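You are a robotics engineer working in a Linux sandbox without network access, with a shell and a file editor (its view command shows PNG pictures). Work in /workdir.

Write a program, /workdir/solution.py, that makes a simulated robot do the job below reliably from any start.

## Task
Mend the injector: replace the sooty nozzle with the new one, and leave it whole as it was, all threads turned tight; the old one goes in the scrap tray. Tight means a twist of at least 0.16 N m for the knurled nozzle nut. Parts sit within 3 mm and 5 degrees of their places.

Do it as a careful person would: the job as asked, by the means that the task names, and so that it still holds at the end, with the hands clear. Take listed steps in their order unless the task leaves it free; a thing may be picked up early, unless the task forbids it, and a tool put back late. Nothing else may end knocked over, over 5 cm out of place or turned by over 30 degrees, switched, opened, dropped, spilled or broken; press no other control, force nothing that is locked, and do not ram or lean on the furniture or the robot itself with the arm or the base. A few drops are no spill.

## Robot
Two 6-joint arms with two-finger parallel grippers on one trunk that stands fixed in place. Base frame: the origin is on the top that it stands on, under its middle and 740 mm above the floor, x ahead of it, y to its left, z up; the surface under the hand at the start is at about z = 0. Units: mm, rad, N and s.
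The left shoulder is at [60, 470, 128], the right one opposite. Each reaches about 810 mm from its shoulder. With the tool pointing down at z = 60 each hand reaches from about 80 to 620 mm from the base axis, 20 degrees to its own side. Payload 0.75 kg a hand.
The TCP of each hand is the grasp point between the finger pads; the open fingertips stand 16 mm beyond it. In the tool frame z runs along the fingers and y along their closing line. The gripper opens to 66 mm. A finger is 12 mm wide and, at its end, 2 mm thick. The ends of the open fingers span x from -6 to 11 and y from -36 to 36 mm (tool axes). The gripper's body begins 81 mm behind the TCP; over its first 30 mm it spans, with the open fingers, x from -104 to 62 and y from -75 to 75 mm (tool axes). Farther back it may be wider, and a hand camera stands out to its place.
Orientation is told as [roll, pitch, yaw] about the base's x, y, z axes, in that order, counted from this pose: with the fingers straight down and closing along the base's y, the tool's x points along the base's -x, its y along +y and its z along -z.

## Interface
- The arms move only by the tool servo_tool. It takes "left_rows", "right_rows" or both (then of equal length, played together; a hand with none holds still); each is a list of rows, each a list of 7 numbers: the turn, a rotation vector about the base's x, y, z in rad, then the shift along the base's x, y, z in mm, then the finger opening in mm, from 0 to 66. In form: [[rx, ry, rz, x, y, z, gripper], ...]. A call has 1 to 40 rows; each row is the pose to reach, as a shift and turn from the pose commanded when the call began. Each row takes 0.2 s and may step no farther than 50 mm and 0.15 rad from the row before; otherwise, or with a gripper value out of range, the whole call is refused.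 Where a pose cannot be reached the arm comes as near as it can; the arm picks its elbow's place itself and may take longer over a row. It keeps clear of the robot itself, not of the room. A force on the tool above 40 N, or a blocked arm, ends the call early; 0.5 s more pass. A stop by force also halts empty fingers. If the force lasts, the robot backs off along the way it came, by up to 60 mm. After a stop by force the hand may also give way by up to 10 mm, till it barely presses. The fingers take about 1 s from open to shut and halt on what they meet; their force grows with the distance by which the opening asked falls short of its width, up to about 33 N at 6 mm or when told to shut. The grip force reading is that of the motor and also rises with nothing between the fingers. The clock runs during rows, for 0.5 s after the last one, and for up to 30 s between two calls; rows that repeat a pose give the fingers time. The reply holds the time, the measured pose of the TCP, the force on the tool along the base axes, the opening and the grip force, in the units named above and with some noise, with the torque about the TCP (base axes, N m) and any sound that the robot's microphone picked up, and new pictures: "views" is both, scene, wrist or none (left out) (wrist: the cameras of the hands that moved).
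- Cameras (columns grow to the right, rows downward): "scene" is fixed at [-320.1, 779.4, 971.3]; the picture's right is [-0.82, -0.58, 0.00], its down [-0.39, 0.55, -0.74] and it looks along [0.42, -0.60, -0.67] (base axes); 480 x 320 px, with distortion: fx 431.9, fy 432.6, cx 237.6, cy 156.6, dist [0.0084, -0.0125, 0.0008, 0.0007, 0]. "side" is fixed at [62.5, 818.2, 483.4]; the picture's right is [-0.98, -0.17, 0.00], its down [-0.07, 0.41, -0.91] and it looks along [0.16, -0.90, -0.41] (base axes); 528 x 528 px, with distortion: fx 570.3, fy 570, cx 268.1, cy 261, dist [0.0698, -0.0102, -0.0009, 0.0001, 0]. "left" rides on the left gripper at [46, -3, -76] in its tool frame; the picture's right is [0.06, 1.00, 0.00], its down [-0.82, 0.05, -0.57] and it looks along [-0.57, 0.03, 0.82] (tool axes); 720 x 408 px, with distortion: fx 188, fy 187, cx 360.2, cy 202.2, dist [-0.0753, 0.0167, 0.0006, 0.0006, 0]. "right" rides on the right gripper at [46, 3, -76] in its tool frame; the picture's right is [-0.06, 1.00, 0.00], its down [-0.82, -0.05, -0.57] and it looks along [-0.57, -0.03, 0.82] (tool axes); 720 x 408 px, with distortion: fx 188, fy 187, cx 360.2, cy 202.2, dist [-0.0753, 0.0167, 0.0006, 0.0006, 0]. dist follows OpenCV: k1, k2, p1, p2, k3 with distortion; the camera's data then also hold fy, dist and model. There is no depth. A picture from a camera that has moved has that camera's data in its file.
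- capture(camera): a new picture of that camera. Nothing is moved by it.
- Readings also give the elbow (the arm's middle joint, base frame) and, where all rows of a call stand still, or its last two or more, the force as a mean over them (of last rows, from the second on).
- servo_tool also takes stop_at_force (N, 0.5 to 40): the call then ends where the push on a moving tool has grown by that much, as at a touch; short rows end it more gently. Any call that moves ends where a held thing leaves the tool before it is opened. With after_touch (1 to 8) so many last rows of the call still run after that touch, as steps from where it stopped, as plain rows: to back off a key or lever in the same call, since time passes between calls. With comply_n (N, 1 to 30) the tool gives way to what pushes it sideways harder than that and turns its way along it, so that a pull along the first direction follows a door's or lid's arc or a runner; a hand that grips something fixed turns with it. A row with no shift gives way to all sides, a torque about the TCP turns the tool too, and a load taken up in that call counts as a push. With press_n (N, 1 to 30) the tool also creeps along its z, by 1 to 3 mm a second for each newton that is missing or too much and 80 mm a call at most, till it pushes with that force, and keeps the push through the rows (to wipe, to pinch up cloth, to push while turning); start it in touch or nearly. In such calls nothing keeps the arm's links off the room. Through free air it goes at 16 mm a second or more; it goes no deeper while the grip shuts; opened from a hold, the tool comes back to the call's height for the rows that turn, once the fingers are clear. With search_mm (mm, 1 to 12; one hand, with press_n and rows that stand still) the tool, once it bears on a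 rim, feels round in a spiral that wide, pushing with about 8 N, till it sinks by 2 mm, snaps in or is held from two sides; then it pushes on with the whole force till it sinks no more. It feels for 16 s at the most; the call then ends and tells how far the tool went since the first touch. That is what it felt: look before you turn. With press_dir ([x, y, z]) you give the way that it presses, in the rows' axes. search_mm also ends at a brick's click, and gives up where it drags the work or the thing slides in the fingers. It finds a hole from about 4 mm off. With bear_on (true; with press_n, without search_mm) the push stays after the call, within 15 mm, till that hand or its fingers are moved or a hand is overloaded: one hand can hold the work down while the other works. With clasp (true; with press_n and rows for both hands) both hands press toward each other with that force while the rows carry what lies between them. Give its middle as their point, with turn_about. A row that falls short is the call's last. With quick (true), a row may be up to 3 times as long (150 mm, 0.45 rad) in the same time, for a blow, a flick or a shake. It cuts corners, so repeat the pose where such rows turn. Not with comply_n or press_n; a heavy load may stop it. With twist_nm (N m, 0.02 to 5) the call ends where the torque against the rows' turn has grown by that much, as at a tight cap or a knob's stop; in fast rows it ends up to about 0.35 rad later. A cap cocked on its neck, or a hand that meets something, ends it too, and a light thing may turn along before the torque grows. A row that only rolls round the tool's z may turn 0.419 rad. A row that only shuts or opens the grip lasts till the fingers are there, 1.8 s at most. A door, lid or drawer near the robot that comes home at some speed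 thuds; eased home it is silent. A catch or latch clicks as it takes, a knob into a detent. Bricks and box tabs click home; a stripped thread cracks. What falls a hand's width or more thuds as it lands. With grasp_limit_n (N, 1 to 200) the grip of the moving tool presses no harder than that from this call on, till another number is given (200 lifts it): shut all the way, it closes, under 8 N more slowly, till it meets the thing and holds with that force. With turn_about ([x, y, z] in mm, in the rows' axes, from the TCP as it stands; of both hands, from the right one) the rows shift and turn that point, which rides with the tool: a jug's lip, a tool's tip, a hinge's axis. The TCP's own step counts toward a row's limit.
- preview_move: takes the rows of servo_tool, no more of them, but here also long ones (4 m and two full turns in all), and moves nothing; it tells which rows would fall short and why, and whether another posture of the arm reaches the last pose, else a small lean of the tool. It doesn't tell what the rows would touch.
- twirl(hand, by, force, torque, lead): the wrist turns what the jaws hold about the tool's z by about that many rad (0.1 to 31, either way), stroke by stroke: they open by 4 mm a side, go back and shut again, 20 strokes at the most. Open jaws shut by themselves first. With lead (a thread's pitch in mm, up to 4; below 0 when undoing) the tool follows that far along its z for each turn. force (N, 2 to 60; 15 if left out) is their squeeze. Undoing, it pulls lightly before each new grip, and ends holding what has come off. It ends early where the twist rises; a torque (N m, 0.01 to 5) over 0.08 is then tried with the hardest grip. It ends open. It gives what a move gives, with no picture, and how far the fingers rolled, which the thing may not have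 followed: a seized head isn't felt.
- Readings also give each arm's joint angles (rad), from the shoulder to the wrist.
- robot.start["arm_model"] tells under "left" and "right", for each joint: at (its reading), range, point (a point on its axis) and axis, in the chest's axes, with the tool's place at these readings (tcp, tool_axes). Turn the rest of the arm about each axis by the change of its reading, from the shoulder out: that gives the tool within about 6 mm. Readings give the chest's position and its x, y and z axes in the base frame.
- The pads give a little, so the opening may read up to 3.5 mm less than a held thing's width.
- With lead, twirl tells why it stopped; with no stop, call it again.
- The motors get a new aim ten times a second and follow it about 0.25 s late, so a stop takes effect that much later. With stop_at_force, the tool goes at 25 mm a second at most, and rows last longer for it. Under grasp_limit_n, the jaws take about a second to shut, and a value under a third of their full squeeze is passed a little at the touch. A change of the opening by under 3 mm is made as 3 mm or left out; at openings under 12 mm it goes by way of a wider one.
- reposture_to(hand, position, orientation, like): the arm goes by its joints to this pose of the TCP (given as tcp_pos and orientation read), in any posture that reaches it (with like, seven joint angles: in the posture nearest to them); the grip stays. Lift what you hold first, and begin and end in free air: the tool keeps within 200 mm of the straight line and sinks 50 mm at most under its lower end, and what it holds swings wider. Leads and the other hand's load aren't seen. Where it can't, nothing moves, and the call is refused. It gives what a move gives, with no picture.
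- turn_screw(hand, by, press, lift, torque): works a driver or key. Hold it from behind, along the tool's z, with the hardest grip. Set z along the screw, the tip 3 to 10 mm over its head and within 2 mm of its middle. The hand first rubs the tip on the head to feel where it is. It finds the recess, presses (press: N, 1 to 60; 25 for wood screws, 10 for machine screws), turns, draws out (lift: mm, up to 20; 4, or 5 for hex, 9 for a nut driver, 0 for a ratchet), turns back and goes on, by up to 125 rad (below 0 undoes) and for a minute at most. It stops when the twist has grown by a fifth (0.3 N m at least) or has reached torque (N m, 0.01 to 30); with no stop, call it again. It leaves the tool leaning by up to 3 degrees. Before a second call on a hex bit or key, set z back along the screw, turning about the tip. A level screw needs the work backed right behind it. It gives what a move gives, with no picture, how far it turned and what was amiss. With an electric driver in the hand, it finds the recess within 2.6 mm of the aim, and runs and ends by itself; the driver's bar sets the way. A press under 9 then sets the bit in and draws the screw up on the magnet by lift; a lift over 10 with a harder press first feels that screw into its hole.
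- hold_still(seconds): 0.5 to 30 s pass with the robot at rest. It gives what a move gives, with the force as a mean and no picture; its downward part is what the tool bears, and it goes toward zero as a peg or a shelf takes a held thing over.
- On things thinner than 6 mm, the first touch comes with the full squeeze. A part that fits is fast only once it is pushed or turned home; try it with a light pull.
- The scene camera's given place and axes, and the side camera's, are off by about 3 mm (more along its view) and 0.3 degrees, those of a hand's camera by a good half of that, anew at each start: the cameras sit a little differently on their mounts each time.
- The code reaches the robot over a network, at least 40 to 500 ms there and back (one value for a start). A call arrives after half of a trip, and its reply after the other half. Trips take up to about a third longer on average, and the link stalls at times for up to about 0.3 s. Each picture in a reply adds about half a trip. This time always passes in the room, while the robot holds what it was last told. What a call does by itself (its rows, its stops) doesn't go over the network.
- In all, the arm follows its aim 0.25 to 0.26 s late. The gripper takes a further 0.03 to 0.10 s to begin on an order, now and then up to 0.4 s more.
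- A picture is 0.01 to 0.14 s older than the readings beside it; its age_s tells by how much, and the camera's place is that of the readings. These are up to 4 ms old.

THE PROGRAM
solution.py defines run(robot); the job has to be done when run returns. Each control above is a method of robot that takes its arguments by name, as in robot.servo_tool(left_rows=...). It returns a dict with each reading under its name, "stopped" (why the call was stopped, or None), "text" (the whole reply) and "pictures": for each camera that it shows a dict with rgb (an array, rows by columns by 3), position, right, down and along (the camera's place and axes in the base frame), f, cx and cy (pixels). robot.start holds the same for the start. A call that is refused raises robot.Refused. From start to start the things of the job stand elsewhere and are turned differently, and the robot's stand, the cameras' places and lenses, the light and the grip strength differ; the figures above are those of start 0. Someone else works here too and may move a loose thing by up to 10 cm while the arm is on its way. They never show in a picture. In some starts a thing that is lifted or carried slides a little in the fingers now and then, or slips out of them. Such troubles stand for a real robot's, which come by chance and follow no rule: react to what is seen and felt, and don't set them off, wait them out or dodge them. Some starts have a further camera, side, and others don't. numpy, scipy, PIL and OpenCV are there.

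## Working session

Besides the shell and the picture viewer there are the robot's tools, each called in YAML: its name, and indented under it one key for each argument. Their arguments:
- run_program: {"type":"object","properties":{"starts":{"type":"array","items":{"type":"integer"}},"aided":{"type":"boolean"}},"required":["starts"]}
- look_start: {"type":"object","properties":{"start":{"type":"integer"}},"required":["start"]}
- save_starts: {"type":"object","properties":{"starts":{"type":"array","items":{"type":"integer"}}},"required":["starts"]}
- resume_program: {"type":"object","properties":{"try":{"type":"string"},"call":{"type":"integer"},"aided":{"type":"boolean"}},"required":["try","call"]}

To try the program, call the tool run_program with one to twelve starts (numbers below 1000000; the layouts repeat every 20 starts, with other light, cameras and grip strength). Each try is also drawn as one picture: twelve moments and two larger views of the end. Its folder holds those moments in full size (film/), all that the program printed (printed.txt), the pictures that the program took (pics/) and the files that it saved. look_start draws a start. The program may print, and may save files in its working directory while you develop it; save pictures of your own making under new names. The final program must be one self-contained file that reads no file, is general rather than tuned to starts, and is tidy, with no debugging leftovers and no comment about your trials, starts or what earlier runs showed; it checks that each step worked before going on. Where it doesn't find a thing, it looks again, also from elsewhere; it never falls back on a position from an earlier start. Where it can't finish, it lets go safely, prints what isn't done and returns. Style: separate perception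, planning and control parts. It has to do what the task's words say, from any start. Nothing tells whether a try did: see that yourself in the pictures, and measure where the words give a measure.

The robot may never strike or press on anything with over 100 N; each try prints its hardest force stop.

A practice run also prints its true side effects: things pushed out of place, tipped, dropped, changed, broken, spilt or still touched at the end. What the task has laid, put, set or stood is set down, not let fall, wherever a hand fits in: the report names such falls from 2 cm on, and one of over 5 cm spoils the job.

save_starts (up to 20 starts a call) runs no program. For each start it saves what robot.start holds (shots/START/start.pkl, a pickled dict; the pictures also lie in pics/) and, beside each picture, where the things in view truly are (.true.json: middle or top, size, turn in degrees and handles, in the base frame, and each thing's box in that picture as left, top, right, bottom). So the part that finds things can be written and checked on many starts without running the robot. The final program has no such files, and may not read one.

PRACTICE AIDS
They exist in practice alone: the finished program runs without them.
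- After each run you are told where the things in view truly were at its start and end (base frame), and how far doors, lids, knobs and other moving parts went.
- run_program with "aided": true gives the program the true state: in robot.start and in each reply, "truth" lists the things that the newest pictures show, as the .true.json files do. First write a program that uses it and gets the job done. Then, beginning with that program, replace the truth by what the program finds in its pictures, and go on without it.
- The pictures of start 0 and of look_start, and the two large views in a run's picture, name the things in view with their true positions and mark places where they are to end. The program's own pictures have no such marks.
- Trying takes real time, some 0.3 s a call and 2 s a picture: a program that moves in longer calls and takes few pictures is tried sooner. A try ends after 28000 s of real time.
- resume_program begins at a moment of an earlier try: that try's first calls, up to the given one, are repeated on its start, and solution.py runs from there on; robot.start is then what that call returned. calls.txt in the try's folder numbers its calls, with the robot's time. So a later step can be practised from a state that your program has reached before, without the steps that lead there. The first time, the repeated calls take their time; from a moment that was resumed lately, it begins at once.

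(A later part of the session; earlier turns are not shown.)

```bash
cd /workdir; cat src/50_chain.py src/60_plan.py
```

```text
# --------------------------------------------------------------------------
# Planning: kinematics
# --------------------------------------------------------------------------

JOINTS = [0, 1, 3, 4, 5, 6]
REACH = 588.0  # of the wrist from the shoulder, short of a straight elbow


def tool_axes(yaw=0.0, lean=0.0):
    """The tool's axes with its fingers leant out toward the bearing that the yaw gives."""
    return turn(UP * yaw) @ turn([0, -lean, 0]) @ TOOL_DOWN


def yaw_of(pose):
    return float(np.arctan2(-pose.R[0, 1], pose.R[1, 1]))


class Chain:
    """The joints of one arm, from the robot's own description. Waist and roll count anticlockwise from above."""

    def __init__(self, start, hand):
        model, chest = start["arm_model"][hand], np.array(start["chest position"], float)
        home, ranges, points, axes = (np.array(model[key], float)[JOINTS] for key in ("at", "range", "point", "axis"))
        self.signs = np.ones(6)
        self.signs[[0, 5]] = np.sign(axes[[0, 5], 2])
        self.home, self.ranges = home * self.signs, np.sort(ranges * self.signs[:, None])
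        self.points, self.axes = points + chest, unit(axes) * self.signs[:, None]
        self.tool = Pose(Rotation.from_matrix(np.transpose(model["tool_axes"])).as_matrix(), model["tcp"] + chest)
        self.shoulder, self.wrist = self.points[1], self.tool.local(self.points[4])

    def bearing(self, point):
        return float(np.arctan2(point[1] - self.shoulder[1], point[0] - self.shoulder[0]))

    def on_own_side(self, point):
        """A point that is given for the left arm, mirrored if this is the right one."""
        return point * [1, np.sign(self.shoulder[1]), 1]

    def posture(self, pose):
        """The joint angles with the elbow up that reach the pose with room to spare, or None."""
        wrist = pose.apply(self.wrist)
        if not 170 < np.linalg.norm(wrist - self.shoulder) < REACH:
            return None
        waist = self.bearing(wrist)
        angles = self.solve(pose, np.array([waist, 0.3, 1.2, 0, 1.6, wrap(yaw_of(pose) - waist)]))
        if angles is None or abs(angles[3]) > 1.5 or angles[4] < 0.25:
            return None
        angles[5] = wrap(angles[5])
        return angles if np.abs(angles - np.clip(angles, *(self.ranges + [0.08, -0.08]).T)).max() == 0 else None

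    def place(self, angles):
        """The tool's pose at these joint angles, and its motion for each joint's turn."""
        turns = Rotation.from_rotvec(self.axes * (angles - self.home)[:, None]).as_matrix()
        link, axes, points = Pose(), [], []
        for R, axis, point in zip(turns, self.axes, self.points):
            axes.append(link.R @ axis)
            points.append(link.apply(point))
            link = link @ Pose(R, point - R @ point)
        tool = link @ self.tool
        return tool, np.r_[np.transpose(axes), np.cross(axes, tool.p - np.array(points)).T]

    def solve(self, pose, angles):
        """The joint angles near the given ones that reach the pose, or None."""
        for _ in range(40):
            tool, jacobian = self.place(angles)
            miss = tool.motion_to(pose)
            if np.abs(miss * LEVER).max() < 0.005:
                return angles
            step = np.linalg.lstsq(jacobian * LEVER[:, None], miss * LEVER, rcond=1e-4)[0]
            angles = angles + step * min(1, 0.3 / np.abs(step).max())
        return None


# --------------------------------------------------------------------------
# Planning: room, stances and routes
# --------------------------------------------------------------------------

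MARGINS = (0, 8, 16, 28)
COLLIDING = 90  # the crowding of points that break all margins
CRAMPED = 500  # the cost of a grip at which the fingertips may touch something else
SPINS = np.radians(np.arange(-180, 180, 10))
MOST_SKEW = np.radians(25)  # of the closing line from level
MOST_LEAN = np.radians(52)
MOST_LEAN_AT_INJECTOR = np.radians(32)
HUB = np.array([210.0, 200.0, 230.0])  # a place of the left hand with room all round it

Plan = namedtuple("Plan", "cost arm grip axes goal")


def lattice(*ranges):
    return np.stack(np.meshgrid(*(np.linspace(*r) for r in ranges)), -1).reshape(-1, 3)


@lru_cache
def tip_points(gap):
    """Points on the ends of the fingers, in the tool frame."""
    finger = np.r_[lattice((-3, 8, 2), (0, 3, 2), (16, 16, 1)), lattice((-11, 13, 3), (0, 12, 2), (0, -8, 2))]
    return np.r_[at_opening(finger, gap, -1), at_opening(finger, gap, 1)]


@lru_cache
def body_points(gap):
    """Points round the rest of the gripper, in the tool frame."""
    finger = np.r_[lattice((-22, 18, 4), (0, 25, 3), (-20, -32, 2)), lattice((-33, 32, 6), (0, 42, 4), (-45, -45, 1))]
    rail = lattice((-36, 36, 6), (-85, 85, 13), (-76, -100, 2))
    hand_camera = lattice((36, 62, 3), (-20, 20, 4), (-64, -90, 2))
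    top_camera = lattice((-112, -48, 6), (-28, 28, 5), (-84, -150, 3))
    wrist = lattice((-50, 50, 3), (-50, 50, 3), (-130, -240, 4))
    return np.r_[at_opening(finger, gap, -1), at_opening(finger, gap, 1), rail, hand_camera, top_camera, wrist]


class Bench:
    """What is known of the things on the table."""

    def __init__(self, shoulders):
        self.parts = self.spacer, self.sooty, self.new, self.nut, self.sleeve = make_parts()
        self.stands = Model(Lathe([(0, TRUNK_RADIUS), (600, TRUNK_RADIUS)], weight=0),
                            *(Lathe([(0, ARM_BASE_RADIUS), (z, ARM_BASE_RADIUS)], weight=0, centre=(x, y))
                              for x, y, z in shoulders))
        self.vise = self.tray = None
        self.whole = False  # whether the injector is still as it was found
        self.bare = self.covered = np.zeros(GRID.shape[:2], bool)

    def assume_whole(self):
        self.whole = True
        for part in (self.spacer, self.sooty, self.sleeve):
            part.pose = self.seat(part)
        self.nut.pose = self.vise.shifted(UP * NUT_HOME)

    def seat(self, part):
        return self.vise.shifted(UP * part.seat)

    def seats(self, part):
        """The poses at which the part may sit on the injector. That of the nut depends on how far it is turned."""
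        heights = [part.seat]
        if part is self.nut:
            heights = [part.seat, NUT_HOME] if part.pose is None else [np.clip(part.pose.p[2], NUT_HOME, part.seat)]
        return [self.vise.shifted(UP * height) for height in heights]

    def over_injector(self, point):
        return point[2] > 60 and np.linalg.norm((point - self.vise.p)[:2]) < 10

    def on_injector(self, pose):
        return pose is not None and self.over_injector(pose.p)

    def in_tray(self, point):
        return self.tray is not None and (np.abs(self.tray.local(point)[:2]) < np.array(TRAY_SIZE) / 2 - 4).all()

    def stack(self):
        """The parts on the injector, the lowest first."""
        return [part for part in self.parts if self.on_injector(part.pose)]

    def floor(self, point):
        """The height of what a thing rests on at this point."""
        if (np.abs(self.vise.local(point)[:2]) < np.array(VISE_SIZE) / 2).all():
            return PLATE_HEIGHT
        return TRAY_FLOOR if self.in_tray(point) else 0.0

    def slants(self, point):
        """The slants at which a part may lie at this point: level, or also propped up by the tray or the vise."""
        props = ((self.tray, TRAY_SIZE), (self.vise, VISE_SIZE))
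        near = any((np.abs(pose.local(point)[:2]) < np.array(size) / 2 + 15).all() for pose, size in props)
        return (0, 0.5, -0.5) if near else (0,)

    def clearing(self, part, pose):
        """How far the hand must rise from its grip on the part to be clear, with the part or without it."""
        return max(part.headroom, part.stations[0] - pose.p[2] if self.on_injector(pose) else 36)

    def blockers(self, but=None):
        """The models of the known things with their poses, without the given model."""
        things = [(self.stands, Pose()), (VISE, self.vise), (TRAY, self.tray)]
        things += [(part.model, part.pose) for part in self.parts]
        return [(model, pose) for model, pose in things if pose is not None and model is not but]

    def room(self, but=None, injector=True):
        """The free room over the table, without this part and, if asked, without the injector."""
        # What covers the table and is not known is taken to rise steeply, as a leaning card does.
        depth = cv2.distanceTransform(np.uint8(self.covered), cv2.DIST_L2, 3) * CELL
        heights = np.where(self.covered, np.minimum(3 * depth, 270), -100).astype(np.float32)
        floor = np.dstack([GRID, np.zeros(GRID.shape[:2])])

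        def stand(inside, height):
            heights[inside] = np.maximum(heights[inside], height)

        def round_about(point, radius):
            return np.linalg.norm(GRID - point[:2], axis=-1) < radius + CELL / 2

        for shape in self.stands.shapes:
            height, radius = shape.profile[-1]
            stand(round_about(shape.centre, radius), height)
        if self.tray is not None:
            beyond = (np.abs(self.tray.local(floor)[..., :2]) - np.array(TRAY_SIZE) / 2).max(-1)
            stand(np.abs(beyond + 3) < 6, 25)
        if self.vise is not None:
            local = np.abs(self.vise.local(floor)[..., :2])
            stand((local < [43, 59]).all(-1), 15)
            stand((local < [31, 31]).all(-1), 42)
            stand((local < [38, 9]).all(-1), 62)
            if injector:
                stand(round_about(self.vise.p, 13), 84)
        for part in self.parts:
            if part.pose is not None and part is not but and (injector or not self.on_injector(part.pose)):
                top = part.pose.apply(part.rims())[:, 2].max()
                for height in (0, part.height / 2, part.height):
                    stand(round_about(part.pose.apply(UP * height), part.radius), top)
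        return Room(heights)


class Room:
    """A map of heights, grown by each of the margins."""

    def __init__(self, heights):
        self.layers = np.dstack([cv2.dilate(heights, disc(margin)) + 0.6 * margin for margin in MARGINS]).clip(-2)

    def crowding(self, points):
        """Nothing where a set of points keeps the widest margin, and more for each margin that it breaks."""
        shares = np.mean(points[..., 2:] < self.layers[cells(points)], axis=-2)
        return (shares > 0) @ np.array([60, 25, 8, 2]) + 60 * shares.sum(-1)


def stances(pose, direction):
    """The tool's axes, all round the axis of a part at this pose, that hold that axis in this direction."""
    first = turn_between(direction, pose.axis)
    fingers, down = (np.cross(pose.axis, way) for way in (first[:, 2], -UP))
    lowest = np.arctan2(np.cross(fingers, down) @ pose.axis, fingers @ down)
    return turn(np.outer(lowest + SPINS, pose.axis)) @ first


class Site:
    """A pose at which a part is to be gripped or let go, with the room round it."""

    def __init__(self, bench, part, pose):
        self.part, self.pose, self.rise = part, pose, UP * bench.clearing(part, pose)
        self.room = bench.room(but=part, injector=not bench.on_injector(pose))
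        self.most_lean = MOST_LEAN_AT_INJECTOR if bench.on_injector(pose) else MOST_LEAN

    def stance(self, chain, grip, direction, limit=np.inf, leeway=0.0):
        """The cost and the tool's axes of the best stance for this grip from which the hand can also rise."""
        axes = stances(self.pose, direction)
        lean, askew = np.arccos(np.clip(-axes[:, 2, 2], -1, 1)), np.arcsin(np.abs(axes[:, 2, 1]).clip(0, 1))
        roll = wrap(np.arctan2(-axes[:, 0, 1], axes[:, 1, 1]) - chain.bearing(self.pose.p))
        costs = 20 * lean + 30 * lean ** 2 + 80 * askew + 1.5 * np.abs(roll)
        fit = (lean < self.most_lean + leeway) & (askew < MOST_SKEW) & (costs < limit)
        tools = [grip.tool_pose(self.pose, R) for R in axes[fit]]
        if tools:
            body, tips = (self.room.crowding(np.array([tool.apply(points(grip.opening)) for tool in tools]))
                          for points in (body_points, tip_points))
            costs = np.where(body < COLLIDING, costs[fit] + body + 0.5 * tips + CRAMPED * (tips > COLLIDING), np.inf)
            for i in np.argsort(costs)[:np.sum(costs < limit)]:
                if all(chain.posture(pose) is not None for pose in (tools[i], tools[i].shifted(self.rise))):
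                    return costs[i], tools[i].R
        return np.inf, None


def plan_carry(arms, start, end):
    """The best way to carry a part between two sites, with the first arm preferred, or None."""
    best = Plan(np.inf, None, None, None, end.pose)
    for (rank, arm), grip in itertools.product(enumerate(arms), start.part.grips):
        for direction in grip.directions():
            cost = 12 * rank + grip.cost
            first, axes = start.stance(arm.chain, grip, direction, best.cost - cost)
            if axes is not None:
                cost += first + end.stance(arm.chain, grip, direction, best.cost - cost - first)[0]
                best = Plan(cost, arm, grip, axes, end.pose) if cost < best.cost else best
    return best if best.arm else None


def cheapest(plans):
    return min(filter(None, plans), key=lambda plan: plan.cost, default=None)


def rest_sites(bench, part):
    """Bare places round the vise where the part can stand, the nearest and roomiest first."""
    taken = ~bench.bare | (bench.room(but=part).layers[..., 0] > 0)
    space = cv2.distanceTransform(np.uint8(~taken), cv2.DIST_L2, 5) * CELL
    options = []
    for radius in (105, 125, 150, 180, 220):
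        for angle in np.arange(0, 2 * np.pi, np.pi / 12):
            point = bench.vise.p + radius * np.array([np.cos(angle), np.sin(angle), 0])
            if space[cells(point)] > 36 and not bench.in_tray(point):
                options.append((0.15 * radius + 0.3 * max(0, 70 - space[cells(point)]) - 0.02 * point[0], point))
    chosen = []
    for _, point in sorted(options, key=lambda option: option[0]):
        if all(np.linalg.norm(point - other) > 45 for other in chosen):
            chosen.append(point)
            yield Site(bench, part, part.resting(point))


def plan_aside(arm, bench, part):
    """The carry that stands the part on the table, or None."""
    start = Site(bench, part, part.pose)
    plans = filter(None, (plan_carry([arm], start, rest) for rest in rest_sites(bench, part)))
    return cheapest(plan._replace(cost=plan.cost + 2 * rank) for rank, plan in enumerate(itertools.islice(plans, 4)))


def first_carries(arms, bench, part, goals):
    """Groups of carries that lead toward one of the goals, the more direct ones first.

    They end on the table where the part must change hands, be stood up, or first be laid so that it can be stood up.
    """
    start, ends = Site(bench, part, part.pose), [Site(bench, part, goal) for goal in goals]
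    yield [plan_carry(arms, start, end) for end in ends]
    rests = (rest for rest in rest_sites(bench, part) if plan_carry(arms, rest, ends[0]))
    rests = list(itertools.islice(rests, 6))
    yield [plan_carry(arms, start, rest) for rest in rests]
    for rest in rests:
        sites = [Site(bench, part, pose) for pose in part.lying(rest.pose.p, 12)]
        pairs = [(plan_carry(arms, start, site), plan_carry(arms, site, rest)) for site in sites]
        yield [first._replace(cost=first.cost + second.cost) for first, second in pairs if first and second]


def plan_step(arms, bench, part, goals):
    """The most direct carry toward one of the goals that is not cramped, or else the least cramped one, or None."""
    best = None
    for plans in first_carries(arms, bench, part, goals):
        best = cheapest([best, *plans])
        if best and best.cost < CRAMPED:
            break
    return best


def plan_hover(arms, bench, part, pose):
    """An arm and a pose of its tool from which it has a close view of a part at this pose, or None."""
    site = Site(bench, part, pose.shifted(UP * bench.clearing(part, pose)))
    site.rise = 0
    plan = plan_carry(arms, site, site)
    return plan and (plan.arm, plan.grip.tool_pose(site.pose, plan.axes))


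def highest_over(chain, pose, height):
    """The joint angles for the pose raised to this height, or as near to it as the arm reaches."""
    for z in [*np.arange(height, pose.p[2], -8), pose.p[2]]:
        angles = chain.posture(Pose(pose.R, [*pose.p[:2], z]))
        if angles is not None:
            return angles
    return None


def plan_route(chain, angles, goal, points, room):
    """The lowest way up, over and down from these joint angles to the goal that has room for the points.

    If the direct way has none, it leads by the hub, and the wrist rolls there.
    Returns the poses between which the joints move evenly, or None.
    """
    start, best_cost, best = chain.place(angles)[0], np.inf, None
    hub = chain.posture(Pose(TOOL_DOWN, chain.on_own_side(HUB)))[:5]
    for height in np.arange(max(min(start.p[2], goal.p[2]), 76), 340, 12):
        first, last = (highest_over(chain, pose, height) for pose in (start, goal))
        if last is None or 0.12 * height > best_cost:
            break
        first = angles if first is None else first
        for stops in ([first, last], [first, np.r_[hub, first[5]], np.r_[hub, last[5]], last]):
            cost = 0.12 * height + 15 * (len(stops) - 2)
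            if cost < best_cost:
                way = np.linspace(stops[:-1], stops[1:], 30).reshape(-1, 6)
                crowding = room.crowding(np.array([chain.place(between)[0].apply(points) for between in way]))
                cost += crowding.max() + 0.1 * crowding.sum()
            if cost < best_cost:
                best_cost, best = cost, [chain.place(stop)[0] for stop in stops]
    return best


def plan_view(chain, point, lean):
    """A pose for looking down on the point from high up, drawn toward the shoulder as far as the reach demands."""
    axes = tool_axes(0, lean)
    for share in np.arange(0, 1, 0.02):
        x, y = point[:2] + share * (chain.shoulder[:2] - point[:2])
        pose = Pose(axes, [np.clip(x - 10, 165, 270), y, 405] - axes @ chain.wrist)
        if chain.posture(pose) is not None:
            return pose
    return None
```

```bash
cd /workdir; cat src/70_arm.py
```

```text
# --------------------------------------------------------------------------
# Control: one arm
# --------------------------------------------------------------------------

ROW_TIME = 0.2
MOST_ROWS = 40
OPEN = 66.0


class Trouble(Exception):
    """A step that cannot be done."""


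class Mishap(Trouble):
    """A step that has failed this time."""


class Play:
    """How far each joint's command must lead it before it moves, learnt as it moves.

    Its state is each joint's sag, half of its play from friction, and the error
    in the commanded pose as it is kept here (a turn in the tool's axes, a shift).
    """

    def __init__(self):
        half = np.array([2.5, 17, 6, 4, 3.5, 3]) * 1e-3
        self.state = np.r_[np.array([0, -8, -6, 0, -4, 0]) * 1e-3, half]
        self.covariance = np.diag(np.r_[np.full(6, 0.008), 0.2 * half, np.full(3, 0.003), np.full(3, 2.0)] ** 2)

    def lead(self, ways):
        return self.state[:6] + ways * self.state[6:]

    def least_lead(self):
        return np.clip(0, self.lead(-1), self.lead(1))

    def blur(self, travel):
        self.covariance += np.diag(np.r_[np.full(6, 0.0005 + 0.01 * travel), np.full(6, 0.0002), np.zeros(6)] ** 2)

    def lose_aim(self, scale=1.0):
        self.covariance[12:], self.covariance[:, 12:] = 0, 0
        self.covariance[12:, 12:] = spread(0.012 * scale, 4 * scale)

    def learn(self, ways, leads, noise, aim, jacobian, free):
        """Take in the leads that were found after a move, and return the corrected aim.

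        Leads far beyond what friction explains tell of a touch or, in free air, of a wrong aim.
        """
        in_base = np.eye(6)
        in_base[:3, :3] = aim.R
        effect = np.c_[np.eye(6), np.diag(ways), -np.linalg.pinv(jacobian, 1e-5) @ in_base]
        surprise = leads - self.lead(ways)
        odd = surprise ** 2 > 25 * (np.diag(effect @ self.covariance @ effect.T) + noise ** 2)
        if not free:
            noise = np.where(odd, np.abs(surprise), noise)
        elif odd.any():
            self.lose_aim(max(1, np.abs(surprise).max() / 0.012))
        shared = self.covariance @ effect.T
        gain = shared @ np.linalg.inv(effect @ shared + np.diag(noise ** 2))
        step = gain @ surprise
        self.covariance = symmetric(self.covariance - gain @ shared.T)
        self.state = np.clip(self.state + step[:12], np.repeat([-0.05, 0.001], 6), np.repeat([0.05, 0.04], 6))
        return aim.nudged(in_base @ step[12:])


class Truing:
    """Where the tool truly is for given joint readings, learnt from pictures of the vise.

    Its state is an offset for each joint, a shift of the base, and a small
    local rest that fades as the hand moves away.
    """

    LOCAL = np.r_[np.ones(3) * 0.005, np.ones(3) * 0.7]

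    def __init__(self, chain):
        self.chain = chain
        self.state = np.zeros(14)
        self.covariance = np.diag(np.r_[np.ones(6) * 0.03, 7, 7, self.LOCAL] ** 2)

    def _rest(self):
        return self.state[8:] + np.r_[0, 0, 0, self.state[6:8], 0]

    def pose(self, angles):
        return self.chain.place(angles + self.state[:6])[0].nudged(self._rest())

    def angles(self, pose, near):
        angles = self.chain.solve(pose.nudged(-self._rest()), near + self.state[:6])
        return None if angles is None else angles - self.state[:6]

    def fade(self, distance):
        keep = np.r_[np.ones(8), np.full(6, np.exp(-(distance + 2) / 150))]
        self.state *= keep
        self.covariance *= np.outer(keep, keep)
        self.covariance += np.diag(np.r_[np.zeros(8), self.LOCAL ** 2] * (1 - keep ** 2))

    def _effect(self, angles, point):
        """How a fixed thing at this point seems to move for each part of the state."""
        tool, jacobian = self.chain.place(angles + self.state[:6])
        carry = np.eye(6)
        carry[3:, :3] = -skew(point - tool.p)
        return -carry @ np.c_[jacobian, np.eye(6)[:, 3:5], np.eye(6)]

    def doubt(self, angles, point):
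        """The covariance of where a fixed thing at this point seems to be."""
        effect = self._effect(angles, point)
        return effect @ self.covariance @ effect.T

    def level(self, angles, seen):
        """The pose on the table that explains best why a thing that stands there seems to be at this pose."""
        flat, free = stood(seen), spread([0, 0, 1], [300, 300, 0])
        return flat.nudged(free @ np.linalg.solve(free + self.doubt(angles, seen.p), flat.motion_to(seen)))

    def learn(self, angles, known, fit, doubt):
        """Take in the fit of a thing whose pose is known, made with this doubt."""
        gain = self.covariance @ self._effect(angles, known.p).T @ np.linalg.inv(doubt)
        self.state += gain @ known.motion_to(fit.pose)
        self.covariance = symmetric(self.covariance - gain @ (doubt - fit.covariance) @ gain.T)


class Arm:
    """One arm with its gripper and camera. Poses are true ones, not the motors' readings."""

    def __init__(self, robot, hand):
        self.robot, self.hand = robot, hand
        self.chain = Chain(robot.start, hand)
        self.truing, self.play = Truing(self.chain), Play()
        self.reading, self.opening, self.trued = None, OPEN, False
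        self.load = self.grip = None
        self.hold = self.first_hold = None  # the load's pose in the tool frame, now and when it was gripped
        self._take(robot.start)
        self.lose_aim()
        self.mount = self.reading.inverse() @ View.given_pose(robot.start["pictures"][hand])
        self.mount_doubt = spread(0.004, 2.5)
        self.true_mount(self.view_of(robot.start["pictures"][hand]))

    def _take(self, reply):
        self.reply = reply
        reading = Pose(Rotation.from_euler("xyz", reply[self.hand + "_orientation"]).as_matrix() @ TOOL_DOWN,
                       reply[self.hand + "_tcp_pos"])
        if self.reading is not None:
            self.truing.fade(np.linalg.norm(self.reading.motion_to(reading) * LEVER))
        coarse = np.array(reply[self.hand + "_joint angles"], float)[JOINTS] * self.chain.signs
        fine = self.chain.solve(reading, coarse)
        self.reading, self.angles = reading, coarse if fine is None else fine
        self.gap = reply[self.hand + "_finger_gap"]
        return reply

    @property
    def pose(self):
        return self.truing.pose(self.angles)

    @property
    def load_pose(self):
        return self.pose @ self.hold

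    def placing(self, goal, axes):
        """The tool's pose, with about these axes, that brings its load to the goal."""
        axes = turn_between(axes @ self.hold.axis, goal.axis) @ axes
        return Pose(axes, goal.p - axes @ self.hold.p)

    def _leads(self):
        aimed = self.chain.solve(self.aim, self.angles)
        return self.play.lead(np.zeros(6)) if aimed is None else aimed - self.angles

    def _send(self, aims, **options):
        for first in range(0, len(aims), MOST_ROWS):
            batch = aims[first:first + MOST_ROWS]
            rows = [[*map(float, self.aim.motion_to(aim)), float(self.opening)] for aim in batch]
            reply = self._take(self.robot.servo_tool(**{self.hand + "_rows": rows}, **options))
            self.aim = batch[-1]
            if reply["stopped"]:
                self.lose_aim()
                break
        if self.load is not None and self.gap < self.grip.width - 5:
            part, self.load.pose, self.load = self.load, self.load_pose, None
            part.forget()
            raise Mishap(f"the {part.name} is not in the fingers")
        return reply

    def lose_aim(self):
        """A call that is stopped leaves the measured pose as the commanded one."""
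        self.aim = self.chain.place(self.angles + self.play.least_lead())[0]
        self.play.lose_aim()

    def _learn(self, ways, noise, travel, free=False):
        self.play.blur(travel)
        self.aim = self.play.learn(ways, self._leads(), noise, self.aim, self.chain.place(self.angles)[1], free)

    def _drive(self, path, learn=True, free=False):
        """Run through these joint angles, one a row, taking up the play of each joint that turns round."""
        start = angles = self.angles
        leads, ways, aims = self._leads(), np.zeros(6), []
        for k, goal in enumerate(path):
            ahead = path[min(k + 2, len(path) - 1)] - angles
            moving = np.abs(ahead) > 0.0007
            ways = np.where(moving, np.sign(ahead), ways)
            leads = np.where(moving, self.play.lead(ways), leads)
            if k == 0 and len(path) > 1:
                aims.append(self.chain.place(angles + leads)[0])
            angles = np.where(moving, goal, angles)
            aims.append(self.chain.place(angles + leads)[0])
        reply = self._send(split_rows(self.aim, aims) + aims[-1:])
        if reply["stopped"]:
            raise Mishap(f"the {self.hand} hand met something")
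        if learn:
            self._learn(ways, np.where(ways, 0.0025, 1), np.abs(self.angles - start)[:5].max(), free)

    def _angles_for(self, pose, near):
        angles = self.truing.angles(pose, near)
        if angles is None:
            raise Mishap(f"the {self.hand} hand cannot reach {np.round(pose.p)}")
        return angles

    def move(self, target, speed=100.0):
        """Go straight to the pose."""
        start = self.pose
        motion = start.motion_to(target)
        path = [self.angles]
        for share in easing(motion, speed):
            path.append(self._angles_for(start.nudged(share * motion), path[-1]))
        self._drive(path[1:])

    def swing(self, target, speed):
        """Go to the pose through free air, with all joints moving evenly."""
        posture = self.chain.posture(target)
        goal = self._angles_for(target, self.angles if posture is None else posture)
        motion = self.pose.motion_to(target)
        motion[:3] = UP * np.abs(goal - self.angles).max()
        self._drive([self.angles + share * (goal - self.angles) for share in easing(motion, speed)], free=True)
        if np.linalg.norm(self.pose.p - target.p) > 30:
            raise Mishap(f"the {self.hand} hand fell short of {np.round(target.p)}")

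    def travel(self, target, room, opening=None):
        """Go to the pose over whatever stands in the way; empty fingers take the opening once they are up."""
        load = []
        if self.load is not None:
            load, opening = [self.hold.apply(self.load.rims()) + UP * sag for sag in (0, 10)], None
        gap = round(max(self.gap, opening or 0))
        points = np.concatenate([tip_points(gap), body_points(gap), *load])
        route = plan_route(self.chain, self.chain.solve(self.pose, self.angles), target, points, room)
        if route is None:
            raise Mishap(f"the {self.hand} hand has no way to {np.round(target.p)}")
        if route[0].p[2] > self.pose.p[2] + 3:
            self.move(route[0])
        self.opening = opening or self.opening
        for stop in route[1:]:
            self.swing(stop, 110 if load else 160)
        if route[-1].p[2] > target.p[2] + 1:
            self.move(target)

    def _miss(self, target, point):
        """How far a point that rides with the tool is from its place at the target, with the joints' effect on it."""
        pose, jacobian = self.pose, self.chain.place(self.angles + self.truing.state[:6])[1]
        jacobian[3:] -= skew(pose.R @ point) @ jacobian[:3]
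        return np.r_[pose.motion_to(target)[:3], target.apply(point) - pose.apply(point)], jacobian

    def _correct(self, miss, jacobian, weights, learn=True):
        """One small step against the miss. What is too fine for the large joints is left to the wrist."""
        miss, jacobian = miss * weights, jacobian * weights[:, None]
        step = np.linalg.lstsq(jacobian, miss, rcond=None)[0]
        used = np.abs(step) > [0.0012, 0.004, 0.004, 0.004, 0, 0.01]
        step[:] = 0
        step[used] = np.linalg.lstsq(jacobian[:, used], miss, rcond=None)[0]
        self._drive([self.angles + step], learn)

    def settle(self, target, point=(0, 0, PAD_Z), tolerance=0.7, height_weight=0.35):
        """Correct the pose till the point is within the tolerance of its place."""
        weights = np.array([40, 40, 10, 1, 1, height_weight])
        for _ in range(10):
            miss, jacobian = self._miss(target, point)
            if np.linalg.norm(miss * weights) < tolerance:
                break
            self._correct(miss, jacobian, weights)

    def slide(self, target, point, step, slack=0.0):
        """Go up or down to the pose in steps that keep the point in line. Returns how far short it has ended.

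        It gives way to what stops the hand, and does so sooner within the slack of the end.
        """
        weights, stalls = np.array([60, 60, 10, 1, 1, 1]), 0
        way = np.sign(self._miss(target, point)[0][5])
        for _ in range(60):
            miss, jacobian = self._miss(target, point)
            left = way * miss[5]
            if left < 1:
                break
            miss[5] = way * (min(step, left + 1) if stalls == 0 else 3 + 2.5 * (stalls - 1))
            self._correct(miss, jacobian, weights, learn=False)
            stalls = stalls + 1 if left - way * self._miss(target, point)[0][5] < 0.6 else 0
            if stalls == (2 if left < slack else 4):
                break
        return way * self._miss(target, point)[0][5]

    def roll(self, angle, rise=0.0, rate=0.4, learn=False, **options):
        """Turn the wrist by the angle with the other joints at ease. False if the call was stopped."""
        raised = self._angles_for(self.pose.shifted(UP * rise), self.angles)
        start = self.angles + self.play.lead(np.zeros(6))
        change = raised - self.angles + np.eye(6)[5] * angle
        count = int(abs(angle) / rate) + 1
        aims = [self.chain.place(start + change * k / count)[0] for k in range(count + 1)]
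        reply = self._send(split_rows(self.aim, aims[:1]) + aims[1:] + aims[-1:], **options)
        if learn and not reply["stopped"]:
            self._learn(np.eye(6)[5] * np.sign(angle), self.play.state[6:], 0)
        return not reply["stopped"]

    def wring(self, angle):
        """Command the wrist further round by the angle. Returns the torque on the tool, anticlockwise from above."""
        reply = self._send([self.aim.nudged(np.r_[-self.aim.axis * angle, 0, 0, 0])])
        return float(-self.reading.axis @ reply[self.hand + "_torque"])

    def mean_twist(self):
        return float(np.mean([self.wring(0) for _ in range(3)]))

    def set_opening(self, opening):
        self.opening = min(opening, OPEN)
        self._send([self.aim] * 2)

    def grasp(self, part, grip):
        """Shut the fingers on the part, which they draw to their middle."""
        hold = self.pose.inverse() @ part.pose
        axes = turn_between(hold.axis, grip.squared(hold.axis)) @ hold.R
        gripped = hold.apply(UP * grip.height) * [1, 0, 1]
        self.hold = self.first_hold = Pose(axes, gripped - axes[:, 2] * grip.height)
        self.load, self.grip = part, grip
        self.set_opening(0)
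        if self.gap > grip.width + 4:
            self.let_go(grip.opening)
            raise Mishap(f"the fingers do not close on the {part.name}")

    def let_go(self, opening):
        self.roll(0)
        self.load = None
        self.set_opening(opening)

    def look(self):
        return self.view_of(self.robot.capture(camera=self.hand)["pictures"][self.hand])

    def view_of(self, picture):
        view = View(picture, self.pose @ self.mount)
        mask_fingers(view, self.pose, self.gap)
        return view

    def true_mount(self, view):
        """Learn how the camera sits on the hand from where the empty fingers show."""
        own = copy.copy(view)
        own.pose, own.free, own.blockers = self.mount, np.ones_like(view.free), []
        fit = search(own, fingers(self.gap), Pose(), self.mount_doubt, 2)
        if fit.support > 0.5:
            self.mount = fit.pose.inverse() @ self.mount
            self.mount_doubt = fit.covariance + spread(0.0002, 0.03)
            view.pose = self.pose @ self.mount

    def true_on(self, view, model, known):
        """Learn where the hand truly is from a thing of known pose, and move the view there."""
        doubt = self.truing.doubt(self.angles, known.p)
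        fit = search(view, model, known, doubt)
        if fit.support < 0.5 or fit.count < 40:
            return False
        self.truing.learn(self.angles, known, fit, doubt)
        view.pose = self.pose @ self.mount
        return True

    def true_hold(self, view):
        """Learn how the load lies in the fingers."""
        fit = fit_held(view, self.load, self.grip, self.pose @ self.first_hold, self.pose)
        if fit is not None:
            self.hold = self.pose.inverse() @ fit.pose
        self.load.pose = self.load_pose


def easing(motion, speed):
    """The shares of a motion, one a row, that ease in and out at this speed."""
    length = max(np.linalg.norm(motion[3:]), 250 * np.linalg.norm(motion[:3]))
    count = int(1.25 * length / (speed * ROW_TIME)) + 1
    steps = np.arange(1, count + 1) / count
    return steps - np.sin(2 * np.pi * steps) / (8 * np.pi)


def split_rows(start, aims):
    """The aims with others put between them where a step would be too long for a row."""
    rows = []
    for aim in aims:
        motion = start.motion_to(aim)
        count = int(max(np.linalg.norm(motion[:3]) / 0.145, np.linalg.norm(motion[3:]) / 48)) + 1
        rows += [start.nudged(motion * k / count) for k in range(1, count + 1)]
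        start = aim
    return rows
```

```bash
cd /workdir; cat src/75_crew.py src/80_job.py
```

```text
# --------------------------------------------------------------------------
# Control: looking round
# --------------------------------------------------------------------------

VIEW_LEANS = np.radians([0, -18, 18, 34])
VIEW_POINTS = np.array([(230.0, 0.0), (220.0, 170.0), (220.0, -170.0)])
PARKING = np.array([250.0, 400.0, 320.0])


class Crew:
    """The two arms and the cameras. One arm works at a time while the other waits aside."""

    def __init__(self, robot):
        self.robot = robot
        self.arms = [Arm(robot, hand) for hand in ("left", "right")]
        self.bench = Bench([arm.chain.shoulder for arm in self.arms])
        self.parked = []
        self.room_cameras = {name: None for name in ("scene", "side") if name in robot.start["pictures"]}

    def nearest(self, point):
        return min(self.arms, key=lambda arm: np.linalg.norm(point[:2] - arm.chain.shoulder[:2]))

    def park(self, arm):
        if arm not in self.parked:
            arm.travel(Pose(TOOL_DOWN, arm.chain.on_own_side(PARKING)), self.bench.room())
            self.parked.append(arm)

    def clear_for(self, arm):
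        self.park(*(other for other in self.arms if other is not arm))
        self.parked = [other for other in self.parked if other is not arm]

    def call(self, arm):
        """Make this arm the working one, and have it learn where it truly is."""
        self.clear_for(arm)
        if not arm.trued:
            self.overview(arm, self.bench.vise.p)
            arm.trued = True

    def vise_model(self, view):
        """The model to true a view on; the view is told what else stands in the way."""
        bench = self.bench
        view.blockers = [] if bench.whole else bench.blockers(but=VISE)
        return VISE + STACK if bench.whole else VISE

    def look(self, arm):
        """A view from the hand, with the hand trued on the vise and its load found in the fingers."""
        bench, view = self.bench, arm.look()
        if arm.load is not None:
            arm.load.pose = arm.load_pose
        elif arm.gap > OPEN - 3:
            arm.true_mount(view)
        arm.true_on(view, self.vise_model(view), bench.vise)
        if arm.load is not None:
            view.blockers = bench.blockers(but=arm.load.model)
            arm.true_hold(view)
        view.blockers = bench.blockers()
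        return view

    def room_view(self, name, pictures=None):
        """A view from a camera in the room, which is trued on the vise when that first shows."""
        view = View((pictures or self.robot.capture(camera=name)["pictures"])[name], self.room_cameras[name])
        if self.room_cameras[name] is None and self.bench.vise is not None:
            fit = search(view, self.vise_model(view), self.bench.vise, spread([0.005, 0.005, 0.015], 8))
            if fit.support > 0.6:
                self.room_cameras[name] = view.pose = self.bench.vise @ fit.pose.inverse() @ view.pose
        view.blockers = self.bench.blockers()
        return view

    def room_views(self, pictures=None):
        return [self.room_view(name, pictures) for name in self.room_cameras]

    def overview(self, arm, point):
        """Views of all round the point from high above."""
        views = []
        for lean in VIEW_LEANS:
            arm.travel(plan_view(arm.chain, point, lean), self.bench.room(), OPEN)
            views.append(self.look(arm))
        return views

    def rounds(self, arm, point):
        """Sets of views for a search: with this arm round the point first, then from elsewhere."""
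        for arm, centre in [(arm, point)] + [(self.nearest(centre), centre) for centre in VIEW_POINTS]:
            self.call(arm)
            yield self.overview(arm, centre) + self.room_views()

    def vise_sightings(self):
        """Fits of the vise to the first pictures, best first, and then to new ones from elsewhere."""
        pictures = self.robot.start["pictures"]
        views = self.room_views(pictures) + [arm.view_of(pictures[arm.hand]) for arm in self.arms]
        yield from sorted(filter(None, map(find_vise, views)), key=lambda fit: -fit.merit)
        for centre in VIEW_POINTS:
            arm = self.nearest(centre)
            self.clear_for(arm)
            arm.travel(plan_view(arm.chain, centre - [50, 0], 0).shifted(UP * 10), self.bench.room())
            yield from filter(None, map(find_vise, [arm.look(), *self.room_views()]))

    def find_vise(self):
        """Find the vise, and fix its place from close by with the hand that is to work at it."""
        for sighting in self.vise_sightings():
            arm = self.nearest(sighting.pose.p)
            self.clear_for(arm)
            arm.travel(plan_view(arm.chain, sighting.pose.p - [20, 0, 0], 0), self.bench.room())
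            view = arm.look()
            arm.true_mount(view)
            doubt = arm.truing.doubt(arm.angles, sighting.pose.p) + spread([0.01, 0.01, 0.03], [8, 8, 1])
            fit = fit_vise(view, stood(sighting.pose), doubt, 4)
            if fit.support > 0.6 and fit.count > 100:
                self.bench.vise = arm.truing.level(arm.angles, fit.pose)
                self.arms.sort(key=lambda other: other is not arm)
                return
        raise Trouble("the injector was not found")

    def survey(self):
        """Find the injector, the tray, the free room and the new nozzle."""
        bench = self.bench
        self.find_vise()
        bench.assume_whole()
        arm = self.arms[0]
        above = [self.room_view("scene", self.robot.start["pictures"])] + self.overview(arm, bench.vise.p)
        arm.trued = True
        around = self.room_views()
        self.find_tray(itertools.chain([above + around], self.rounds(arm, bench.vise.p)))
        for view in above + around:
            view.blockers = bench.blockers()
        bench.bare, bench.covered = chart_table(above + around[:1])
        self.find(bench.new, itertools.chain([above[1:] + around], self.rounds(arm, bench.vise.p)))

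    def find_tray(self, rounds):
        for views in rounds:
            for view in views:
                view.blockers = self.bench.blockers(but=TRAY)
            fits = list(filter(None, map(find_tray, views)))
            if fits:
                self.bench.tray = stood(max(fits, key=lambda fit: fit.merit).pose)
                return
        raise Trouble("the scrap tray was not found")

    def follow_tray(self, arm):
        """Bring the tray's pose up to date with the hand that is over it. False if it had to be sought."""
        bench, view = self.bench, self.look(arm)
        view.blockers = bench.blockers(but=TRAY)
        fit = fit_tray(view, bench.tray, 4)
        if fit is None:
            self.find_tray(self.rounds(arm, bench.tray.p))
        else:
            bench.tray = stood(fit.pose)
        return fit is not None

    def hover(self, part, pose):
        """A close view of the place of this pose, or None if no hand gets there."""
        plan = plan_hover(self.arms, self.bench, part, pose)
        if plan is None:
            return None
        arm, target = plan
        self.call(arm)
        arm.travel(target, self.bench.room(), OPEN)
        return self.look(arm)

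    def find(self, part, rounds):
        """Search the table for the part, and make sure of it from close by."""
        bench, tried = self.bench, []
        for views in rounds:
            for point in sight_part(views, part, bench.covered, bench.floor)[:3]:
                point[2] = bench.floor(point)
                if sum(np.linalg.norm(point - other) < 15 for other in tried) < 2:
                    tried.append(point)
                    view = self.hover(part, part.resting(point))
                    part.pose = view and identify(view, part, point, bench.slants(point))
                    if part.pose is not None:
                        return
        raise Trouble(f"the {part.name} was not found")

    def spot(self, view, part, shift=1.5):
        """Find the part close to where it is thought to be."""
        bench, expected = self.bench, part.pose
        view.blockers = bench.blockers(but=part.model)
        if bench.on_injector(expected):
            pose = confirm_seated(view, part, bench.seats(part))
        else:
            pose = confirm(view, part, expected, shift)
        if pose is None:
            part.forget()
            raise Mishap(f"the {part.name} is not in its place")
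        part.pose = pose
        if pose.axis @ expected.axis < 0:
            raise Mishap(f"the {part.name} is the other way round")

    def visit(self, part):
        view = self.hover(part, part.pose)
        if view is not None:
            self.spot(view, part)

    def recover(self, part):
        """Find a lost part: back on the injector if it was lost there, or else on the table."""
        bench = self.bench
        place = bench.vise.p if part.last_place is None else part.last_place
        if bench.over_injector(place):
            view = self.hover(part, bench.seat(part))
            part.pose = view and confirm_seated(view, part, bench.seats(part))
        if part.pose is None:
            working = min(self.arms, key=lambda arm: arm in self.parked)
            self.find(part, self.rounds(working, place))


# --------------------------------------------------------------------------
# Control: carrying parts
# --------------------------------------------------------------------------

TRIES = 5
TABLE_STATIONS = (34, 9)


class Carrier:
    """Takes parts up and sets them down, with a look at each stage."""

    def __init__(self, crew):
        self.crew, self.bench = crew, crew.bench

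    def carry(self, part, plan):
        if plan is None:
            raise Trouble(f"no hand can carry the {part.name}")
        self.pick(plan.arm, part, plan.grip, plan.axes)
        self.place(plan.arm, plan.goal)

    def put_aside(self, part):
        self.carry(part, plan_aside(self.crew.arms[0], self.bench, part))

    def put_on(self, part):
        self.carry(part, plan_step(self.crew.arms, self.bench, part, [self.bench.seat(part)]))

    def put_in_tray(self, part):
        floor = self.bench.tray.apply(UP * TRAY_FLOOR)
        goals = [part.resting(floor)] + ([] if part.pose.axis[2] > 0.7 else part.lying(floor, 8))
        self.carry(part, plan_step(self.crew.arms, self.bench, part, goals))

    def empty_hands(self):
        for arm in self.crew.arms:
            if arm.load is not None:
                self.set_down(arm)
            elif arm.opening == 0:
                arm.set_opening(arm.gap + 24)

    def set_down(self, arm):
        """Stand or lay the load on the table wherever that can be done."""
        part = arm.load
        if self.bench.on_injector(arm.load_pose):
            self.lift(arm)
        for rest in rest_sites(self.bench, part):
            for goal in (rest.pose, *part.lying(rest.pose.p, 8)):
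                if Site(self.bench, part, goal).stance(arm.chain, arm.grip, arm.hold.axis)[1] is not None:
                    return self.place(arm, goal)
        raise Trouble(f"there is no room for the {part.name}")

    def pick(self, arm, part, grip, axes):
        bench, crew = self.bench, self.crew

        def grasp(rise=0.0):
            direction = part.pose.axis @ axes
            square = axes @ turn_between(grip.squared(direction), direction)
            return grip.tool_pose(part.pose, square).shifted(UP * rise)

        crew.call(arm)
        arm.travel(grasp(bench.clearing(part, part.pose)), bench.room(), grip.opening)
        crew.spot(crew.look(arm), part, 4)
        arm.move(grasp(10), 50)
        crew.spot(crew.look(arm), part)
        short = arm.slide(grasp(), (0, 0, PAD_Z), 6, 3)
        if short > 4:
            grip.cost += 30
            raise Mishap(f"something is in the way of the fingers at the {part.name}")
        arm.settle(grasp(short if short > 1 else 0))
        crew.spot(crew.look(arm), part, 1.0)
        bench.whole = False
        arm.grasp(part, grip)
        self.lift(arm)
        crew.look(arm)

    def lift(self, arm):
        part, pose = arm.load, arm.load_pose
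        clear = arm.pose.shifted(UP * self.bench.clearing(part, pose))
        if not self.bench.on_injector(pose):
            arm.move(clear, 50)
        elif arm.slide(clear, arm.hold.p, 9) > 4:
            self.crew.look(arm)
            self.release(arm)
            raise Mishap(f"the {part.name} does not come off")

    def release(self, arm):
        part = arm.load
        part.pose = settled(part, arm.load_pose)
        arm.let_go(arm.grip.opening)
        arm.move(arm.pose.shifted(UP * max(part.headroom, 34)), 50)

    def bring(self, arm, goal, rise):
        """Carry the load to this height over the goal. Returns the tool's axes there."""
        part = arm.load
        axes = Site(self.bench, part, goal).stance(arm.chain, arm.grip, arm.hold.axis, leeway=0.12)[1]
        if axes is None:
            raise Mishap(f"the {part.name} cannot be brought to its place")
        arm.travel(arm.placing(goal.shifted(UP * rise), axes), self.bench.room(but=part))
        return axes

    def bring_over_tray(self, arm, goal, rise):
        """Carry the load over the tray, wherever that stands by now. Returns the tool's axes and the goal."""
        for _ in range(TRIES):
            axes, before = self.bring(arm, goal, rise), self.bench.tray.p
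            still_there = self.crew.follow_tray(arm)
            goal = goal.shifted(self.bench.tray.p - before)
            if still_there:
                return axes, goal
        raise Mishap("the scrap tray does not show from close by")

    def place(self, arm, goal):
        bench, crew, part = self.bench, self.crew, arm.load
        fine = bench.on_injector(goal)
        rises = [height - goal.p[2] for height in part.stations] if fine else TABLE_STATIONS
        if bench.in_tray(goal.p):
            axes, goal = self.bring_over_tray(arm, goal, rises[0] + 10)
        else:
            axes = self.bring(arm, goal, rises[0])
        for _ in range(TRIES):
            for rise in rises:
                arm.move(arm.placing(goal.shifted(UP * rise), axes), 30)
                crew.look(arm)
                arm.settle(arm.placing(goal.shifted(UP * rise), axes), arm.hold.p, 0.7 if fine else 2.0)
            arm.slide(arm.placing(goal.shifted(UP * -3), axes), arm.hold.p, 6, 4.5)
            crew.look(arm)
            if part.middle(arm.load_pose)[2] < part.middle(goal)[2] + (2.5 if fine else 5):
                self.release(arm)
                part.pose = part.pose.shifted(UP * (goal.p[2] - part.pose.p[2]))
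                return crew.spot(crew.look(arm), part)
            rises = rises[-1:]
        if not fine:
            bench.bare[cells(goal.p)] = False
        raise Mishap(f"the {part.name} does not go into its place")


# --------------------------------------------------------------------------
# Control: turning the nut
# --------------------------------------------------------------------------

STROKE = 5.4
LEAD = THREAD_PITCH / (2 * np.pi)
FREE_TURNS = THREAD_TURNS - 0.25
# Twists in N m, beyond the wrist's own friction. The lower mark has to be reached in two grips.
TIGHT, TIGHT_ENOUGH, BEARING = 0.22, 0.18, 0.06


class Turner:
    """Turns the nut stroke by stroke, with the wrist's axis along the injector's."""

    def __init__(self, crew):
        self.crew, self.bench = crew, crew.bench
        self.nut, self.grip = crew.bench.nut, crew.bench.nut.grips[0]

    def over_nut(self, yaw):
        return self.grip.tool_pose(self.nut.pose, tool_axes(yaw))

    def reach(self):
        """Set the open fingers round the nut. Returns the arm."""
        bench, arm = self.bench, self.crew.arms[0]
        self.crew.call(arm)
        target = self.over_nut(arm.chain.bearing(bench.vise.p))
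        arm.travel(Pose(target.R, [*target.p[:2], 175]), bench.room(), self.grip.opening)
        self.crew.look(arm)
        arm.move(target, 50)
        return arm

    def take(self, arm, way):
        """Wind the wrist back against the way of the turn and take the nut."""
        arm.roll(-way * STROKE / 2 - arm.angles[5], learn=True)
        self.crew.look(arm)
        arm.settle(self.over_nut(yaw_of(arm.pose)))
        arm.grasp(self.nut, self.grip)

    def let_go(self, arm, way):
        """Open the fingers, and reckon how far the stroke has moved the nut."""
        height = self.nut.pose.p[2] + (arm.angles[5] + way * STROKE / 2) * LEAD
        self.nut.pose = self.bench.vise.shifted(UP * np.clip(height, NUT_HOME, self.nut.seat))
        arm.let_go(self.grip.width + 13)

    def undo(self):
        """Turn the nut off its thread."""
        arm = self.reach()
        angle = (self.nut.seat - self.nut.pose.p[2]) / LEAD + np.pi / 2
        for _ in range(max(1, int(np.ceil(angle / STROKE)))):
            self.take(arm, 1)
            arm.roll(STROKE, STROKE * LEAD)
            self.let_go(arm, 1)

    def tighten(self):
        """Turn the nut tight. False if it has jammed short of its seat."""
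        arm, best = self.reach(), 0.0
        friction = np.median([0.07, *(self.run_down(arm) if self.nut.pose.p[2] > self.nut.seat - 1 else [])])
        for _ in range(2 * THREAD_TURNS):
            self.take(arm, -1)
            twist = self.wring(arm, max(friction, 0.06))
            self.let_go(arm, -1)
            if twist >= TIGHT or min(twist, best) >= TIGHT_ENOUGH:
                arm.move(arm.pose.shifted(UP * 45), 50)
                self.crew.spot(self.crew.look(arm), self.nut)
                return self.nut.pose.p[2] < NUT_HOME + 2
            best = max(best, twist)
        raise Mishap("the nut does not get tight")

    def run_down(self, arm):
        """Turn the nut briskly to just short of its seat. Returns the twists that the free wrist needed."""
        count = int(np.ceil(2 * np.pi * FREE_TURNS / STROKE))
        angle, twists = 2 * np.pi * FREE_TURNS / count, []
        for stroke in range(count):
            self.take(arm, -1)
            if stroke == 0:
                arm.slide(arm.pose.shifted(UP * -2), arm.hold.p, 2)
            arm.roll(-0.15)
            free = arm.roll(0.15 - angle, -angle * LEAD, 0.3, twist_nm=0.12)
            twists += [arm.mean_twist()] if free else []
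            self.let_go(arm, -1)
            if not free:
                break
        return twists

    def wring(self, arm, friction):
        """Turn in small steps till the twist is at the mark or a new grip is needed. Returns the twist."""
        start, twist, strained = arm.pose.p, 0.0, 0
        while (twist < TIGHT and strained < 16 and arm.angles[5] > -STROKE / 2
               and np.linalg.norm((arm.pose.p - start)[:2]) < 2.5):
            twist = arm.wring(-0.04 if twist > BEARING else -0.15) - friction
            if twist > BEARING:
                twist, strained = arm.mean_twist() - friction, strained + 1
        return twist


# --------------------------------------------------------------------------
# Control: the job
# --------------------------------------------------------------------------

MOST_STEPS, MOST_MISHAPS = 80, 14

Step = namedtuple("Step", "name done action")


class Job:
    """The repair. What has to be done next follows from where the parts were last seen."""

    def __init__(self, robot):
        self.crew = Crew(robot)
        self.bench = self.crew.bench
        self.carrier, self.turner = Carrier(self.crew), Turner(self.crew)
        self.setbacks = (Mishap, robot.Refused)
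        self.checked, self.tight = True, False

    def steps_left(self):
        bench, crew, carrier = self.bench, self.crew, self.carrier
        surveyed, on = bench.bare.any(), bench.stack()
        opened = surveyed and bench.sooty not in on
        scrapped = opened and bench.sooty.pose is not None and bench.in_tray(bench.sooty.middle(bench.sooty.pose))

        def take_off(part, action):
            return Step(f"take the {part.name} off", opened or surveyed and part not in on, action)

        def put_on(part):
            return Step(f"put the {part.name} on", opened and part in on, partial(carrier.put_on, part))

        steps = [Step("empty the hands", all(arm.opening > 0 for arm in crew.arms), carrier.empty_hands),
                 Step("find the injector and the scrap tray", surveyed, crew.survey),
                 *(Step(f"find the {part.name}", part.pose is not None or not surveyed, partial(crew.recover, part))
                   for part in sorted(bench.parts, key=lambda part: -part.radius)),
                 Step("look the injector over", self.checked, self.check_injector),
                 take_off(bench.sleeve, partial(carrier.put_aside, bench.sleeve)),
                 take_off(bench.nut, self.take_nut_off),
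                 Step("put the sooty nozzle in the scrap tray", scrapped, self.scrap_nozzle),
                 put_on(bench.spacer), put_on(bench.new), put_on(bench.nut),
                 Step("turn the nut tight", self.tight, self.tighten_nut),
                 put_on(bench.sleeve)]
        return [step for step in steps if not step.done]

    def work(self):
        mishaps = 0
        for _ in range(MOST_STEPS):
            steps = self.steps_left()
            if not steps:
                return
            try:
                steps[0].action()
            except self.setbacks as mishap:
                print(f"While trying to {steps[0].name}: {mishap}.")
                self.checked, mishaps = False, mishaps + 1
                if mishaps > MOST_MISHAPS:
                    break
        raise Trouble("too much has gone wrong")

    def check_injector(self):
        for part in self.bench.stack()[-1:]:
            self.crew.visit(part)
        self.checked = True

    def take_nut_off(self):
        self.turner.undo()
        self.carrier.put_aside(self.bench.nut)

    def scrap_nozzle(self):
        self.carrier.put_in_tray(self.bench.sooty)
        self.checked = False

    def tighten_nut(self):
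        self.tight = self.turner.tighten()
        if not self.tight:
            self.take_nut_off()

    def withdraw(self):
        """Set down what is still held and take both hands clear."""
        for action in (self.carrier.empty_hands, *(partial(self.crew.park, arm) for arm in self.crew.arms)):
            try:
                action()
            except (Trouble, *self.setbacks) as trouble:
                print(f"While taking the hands clear: {trouble}.")


def run(robot):
    job = Job(robot)
    try:
        job.work()
        print("The injector is mended, and the sooty nozzle is in the scrap tray.")
    except Trouble as trouble:
        print(f"Stopped, as {trouble}. Not done: " + "; ".join(step.name for step in job.steps_left()) + ".")
    finally:
        job.withdraw()
```

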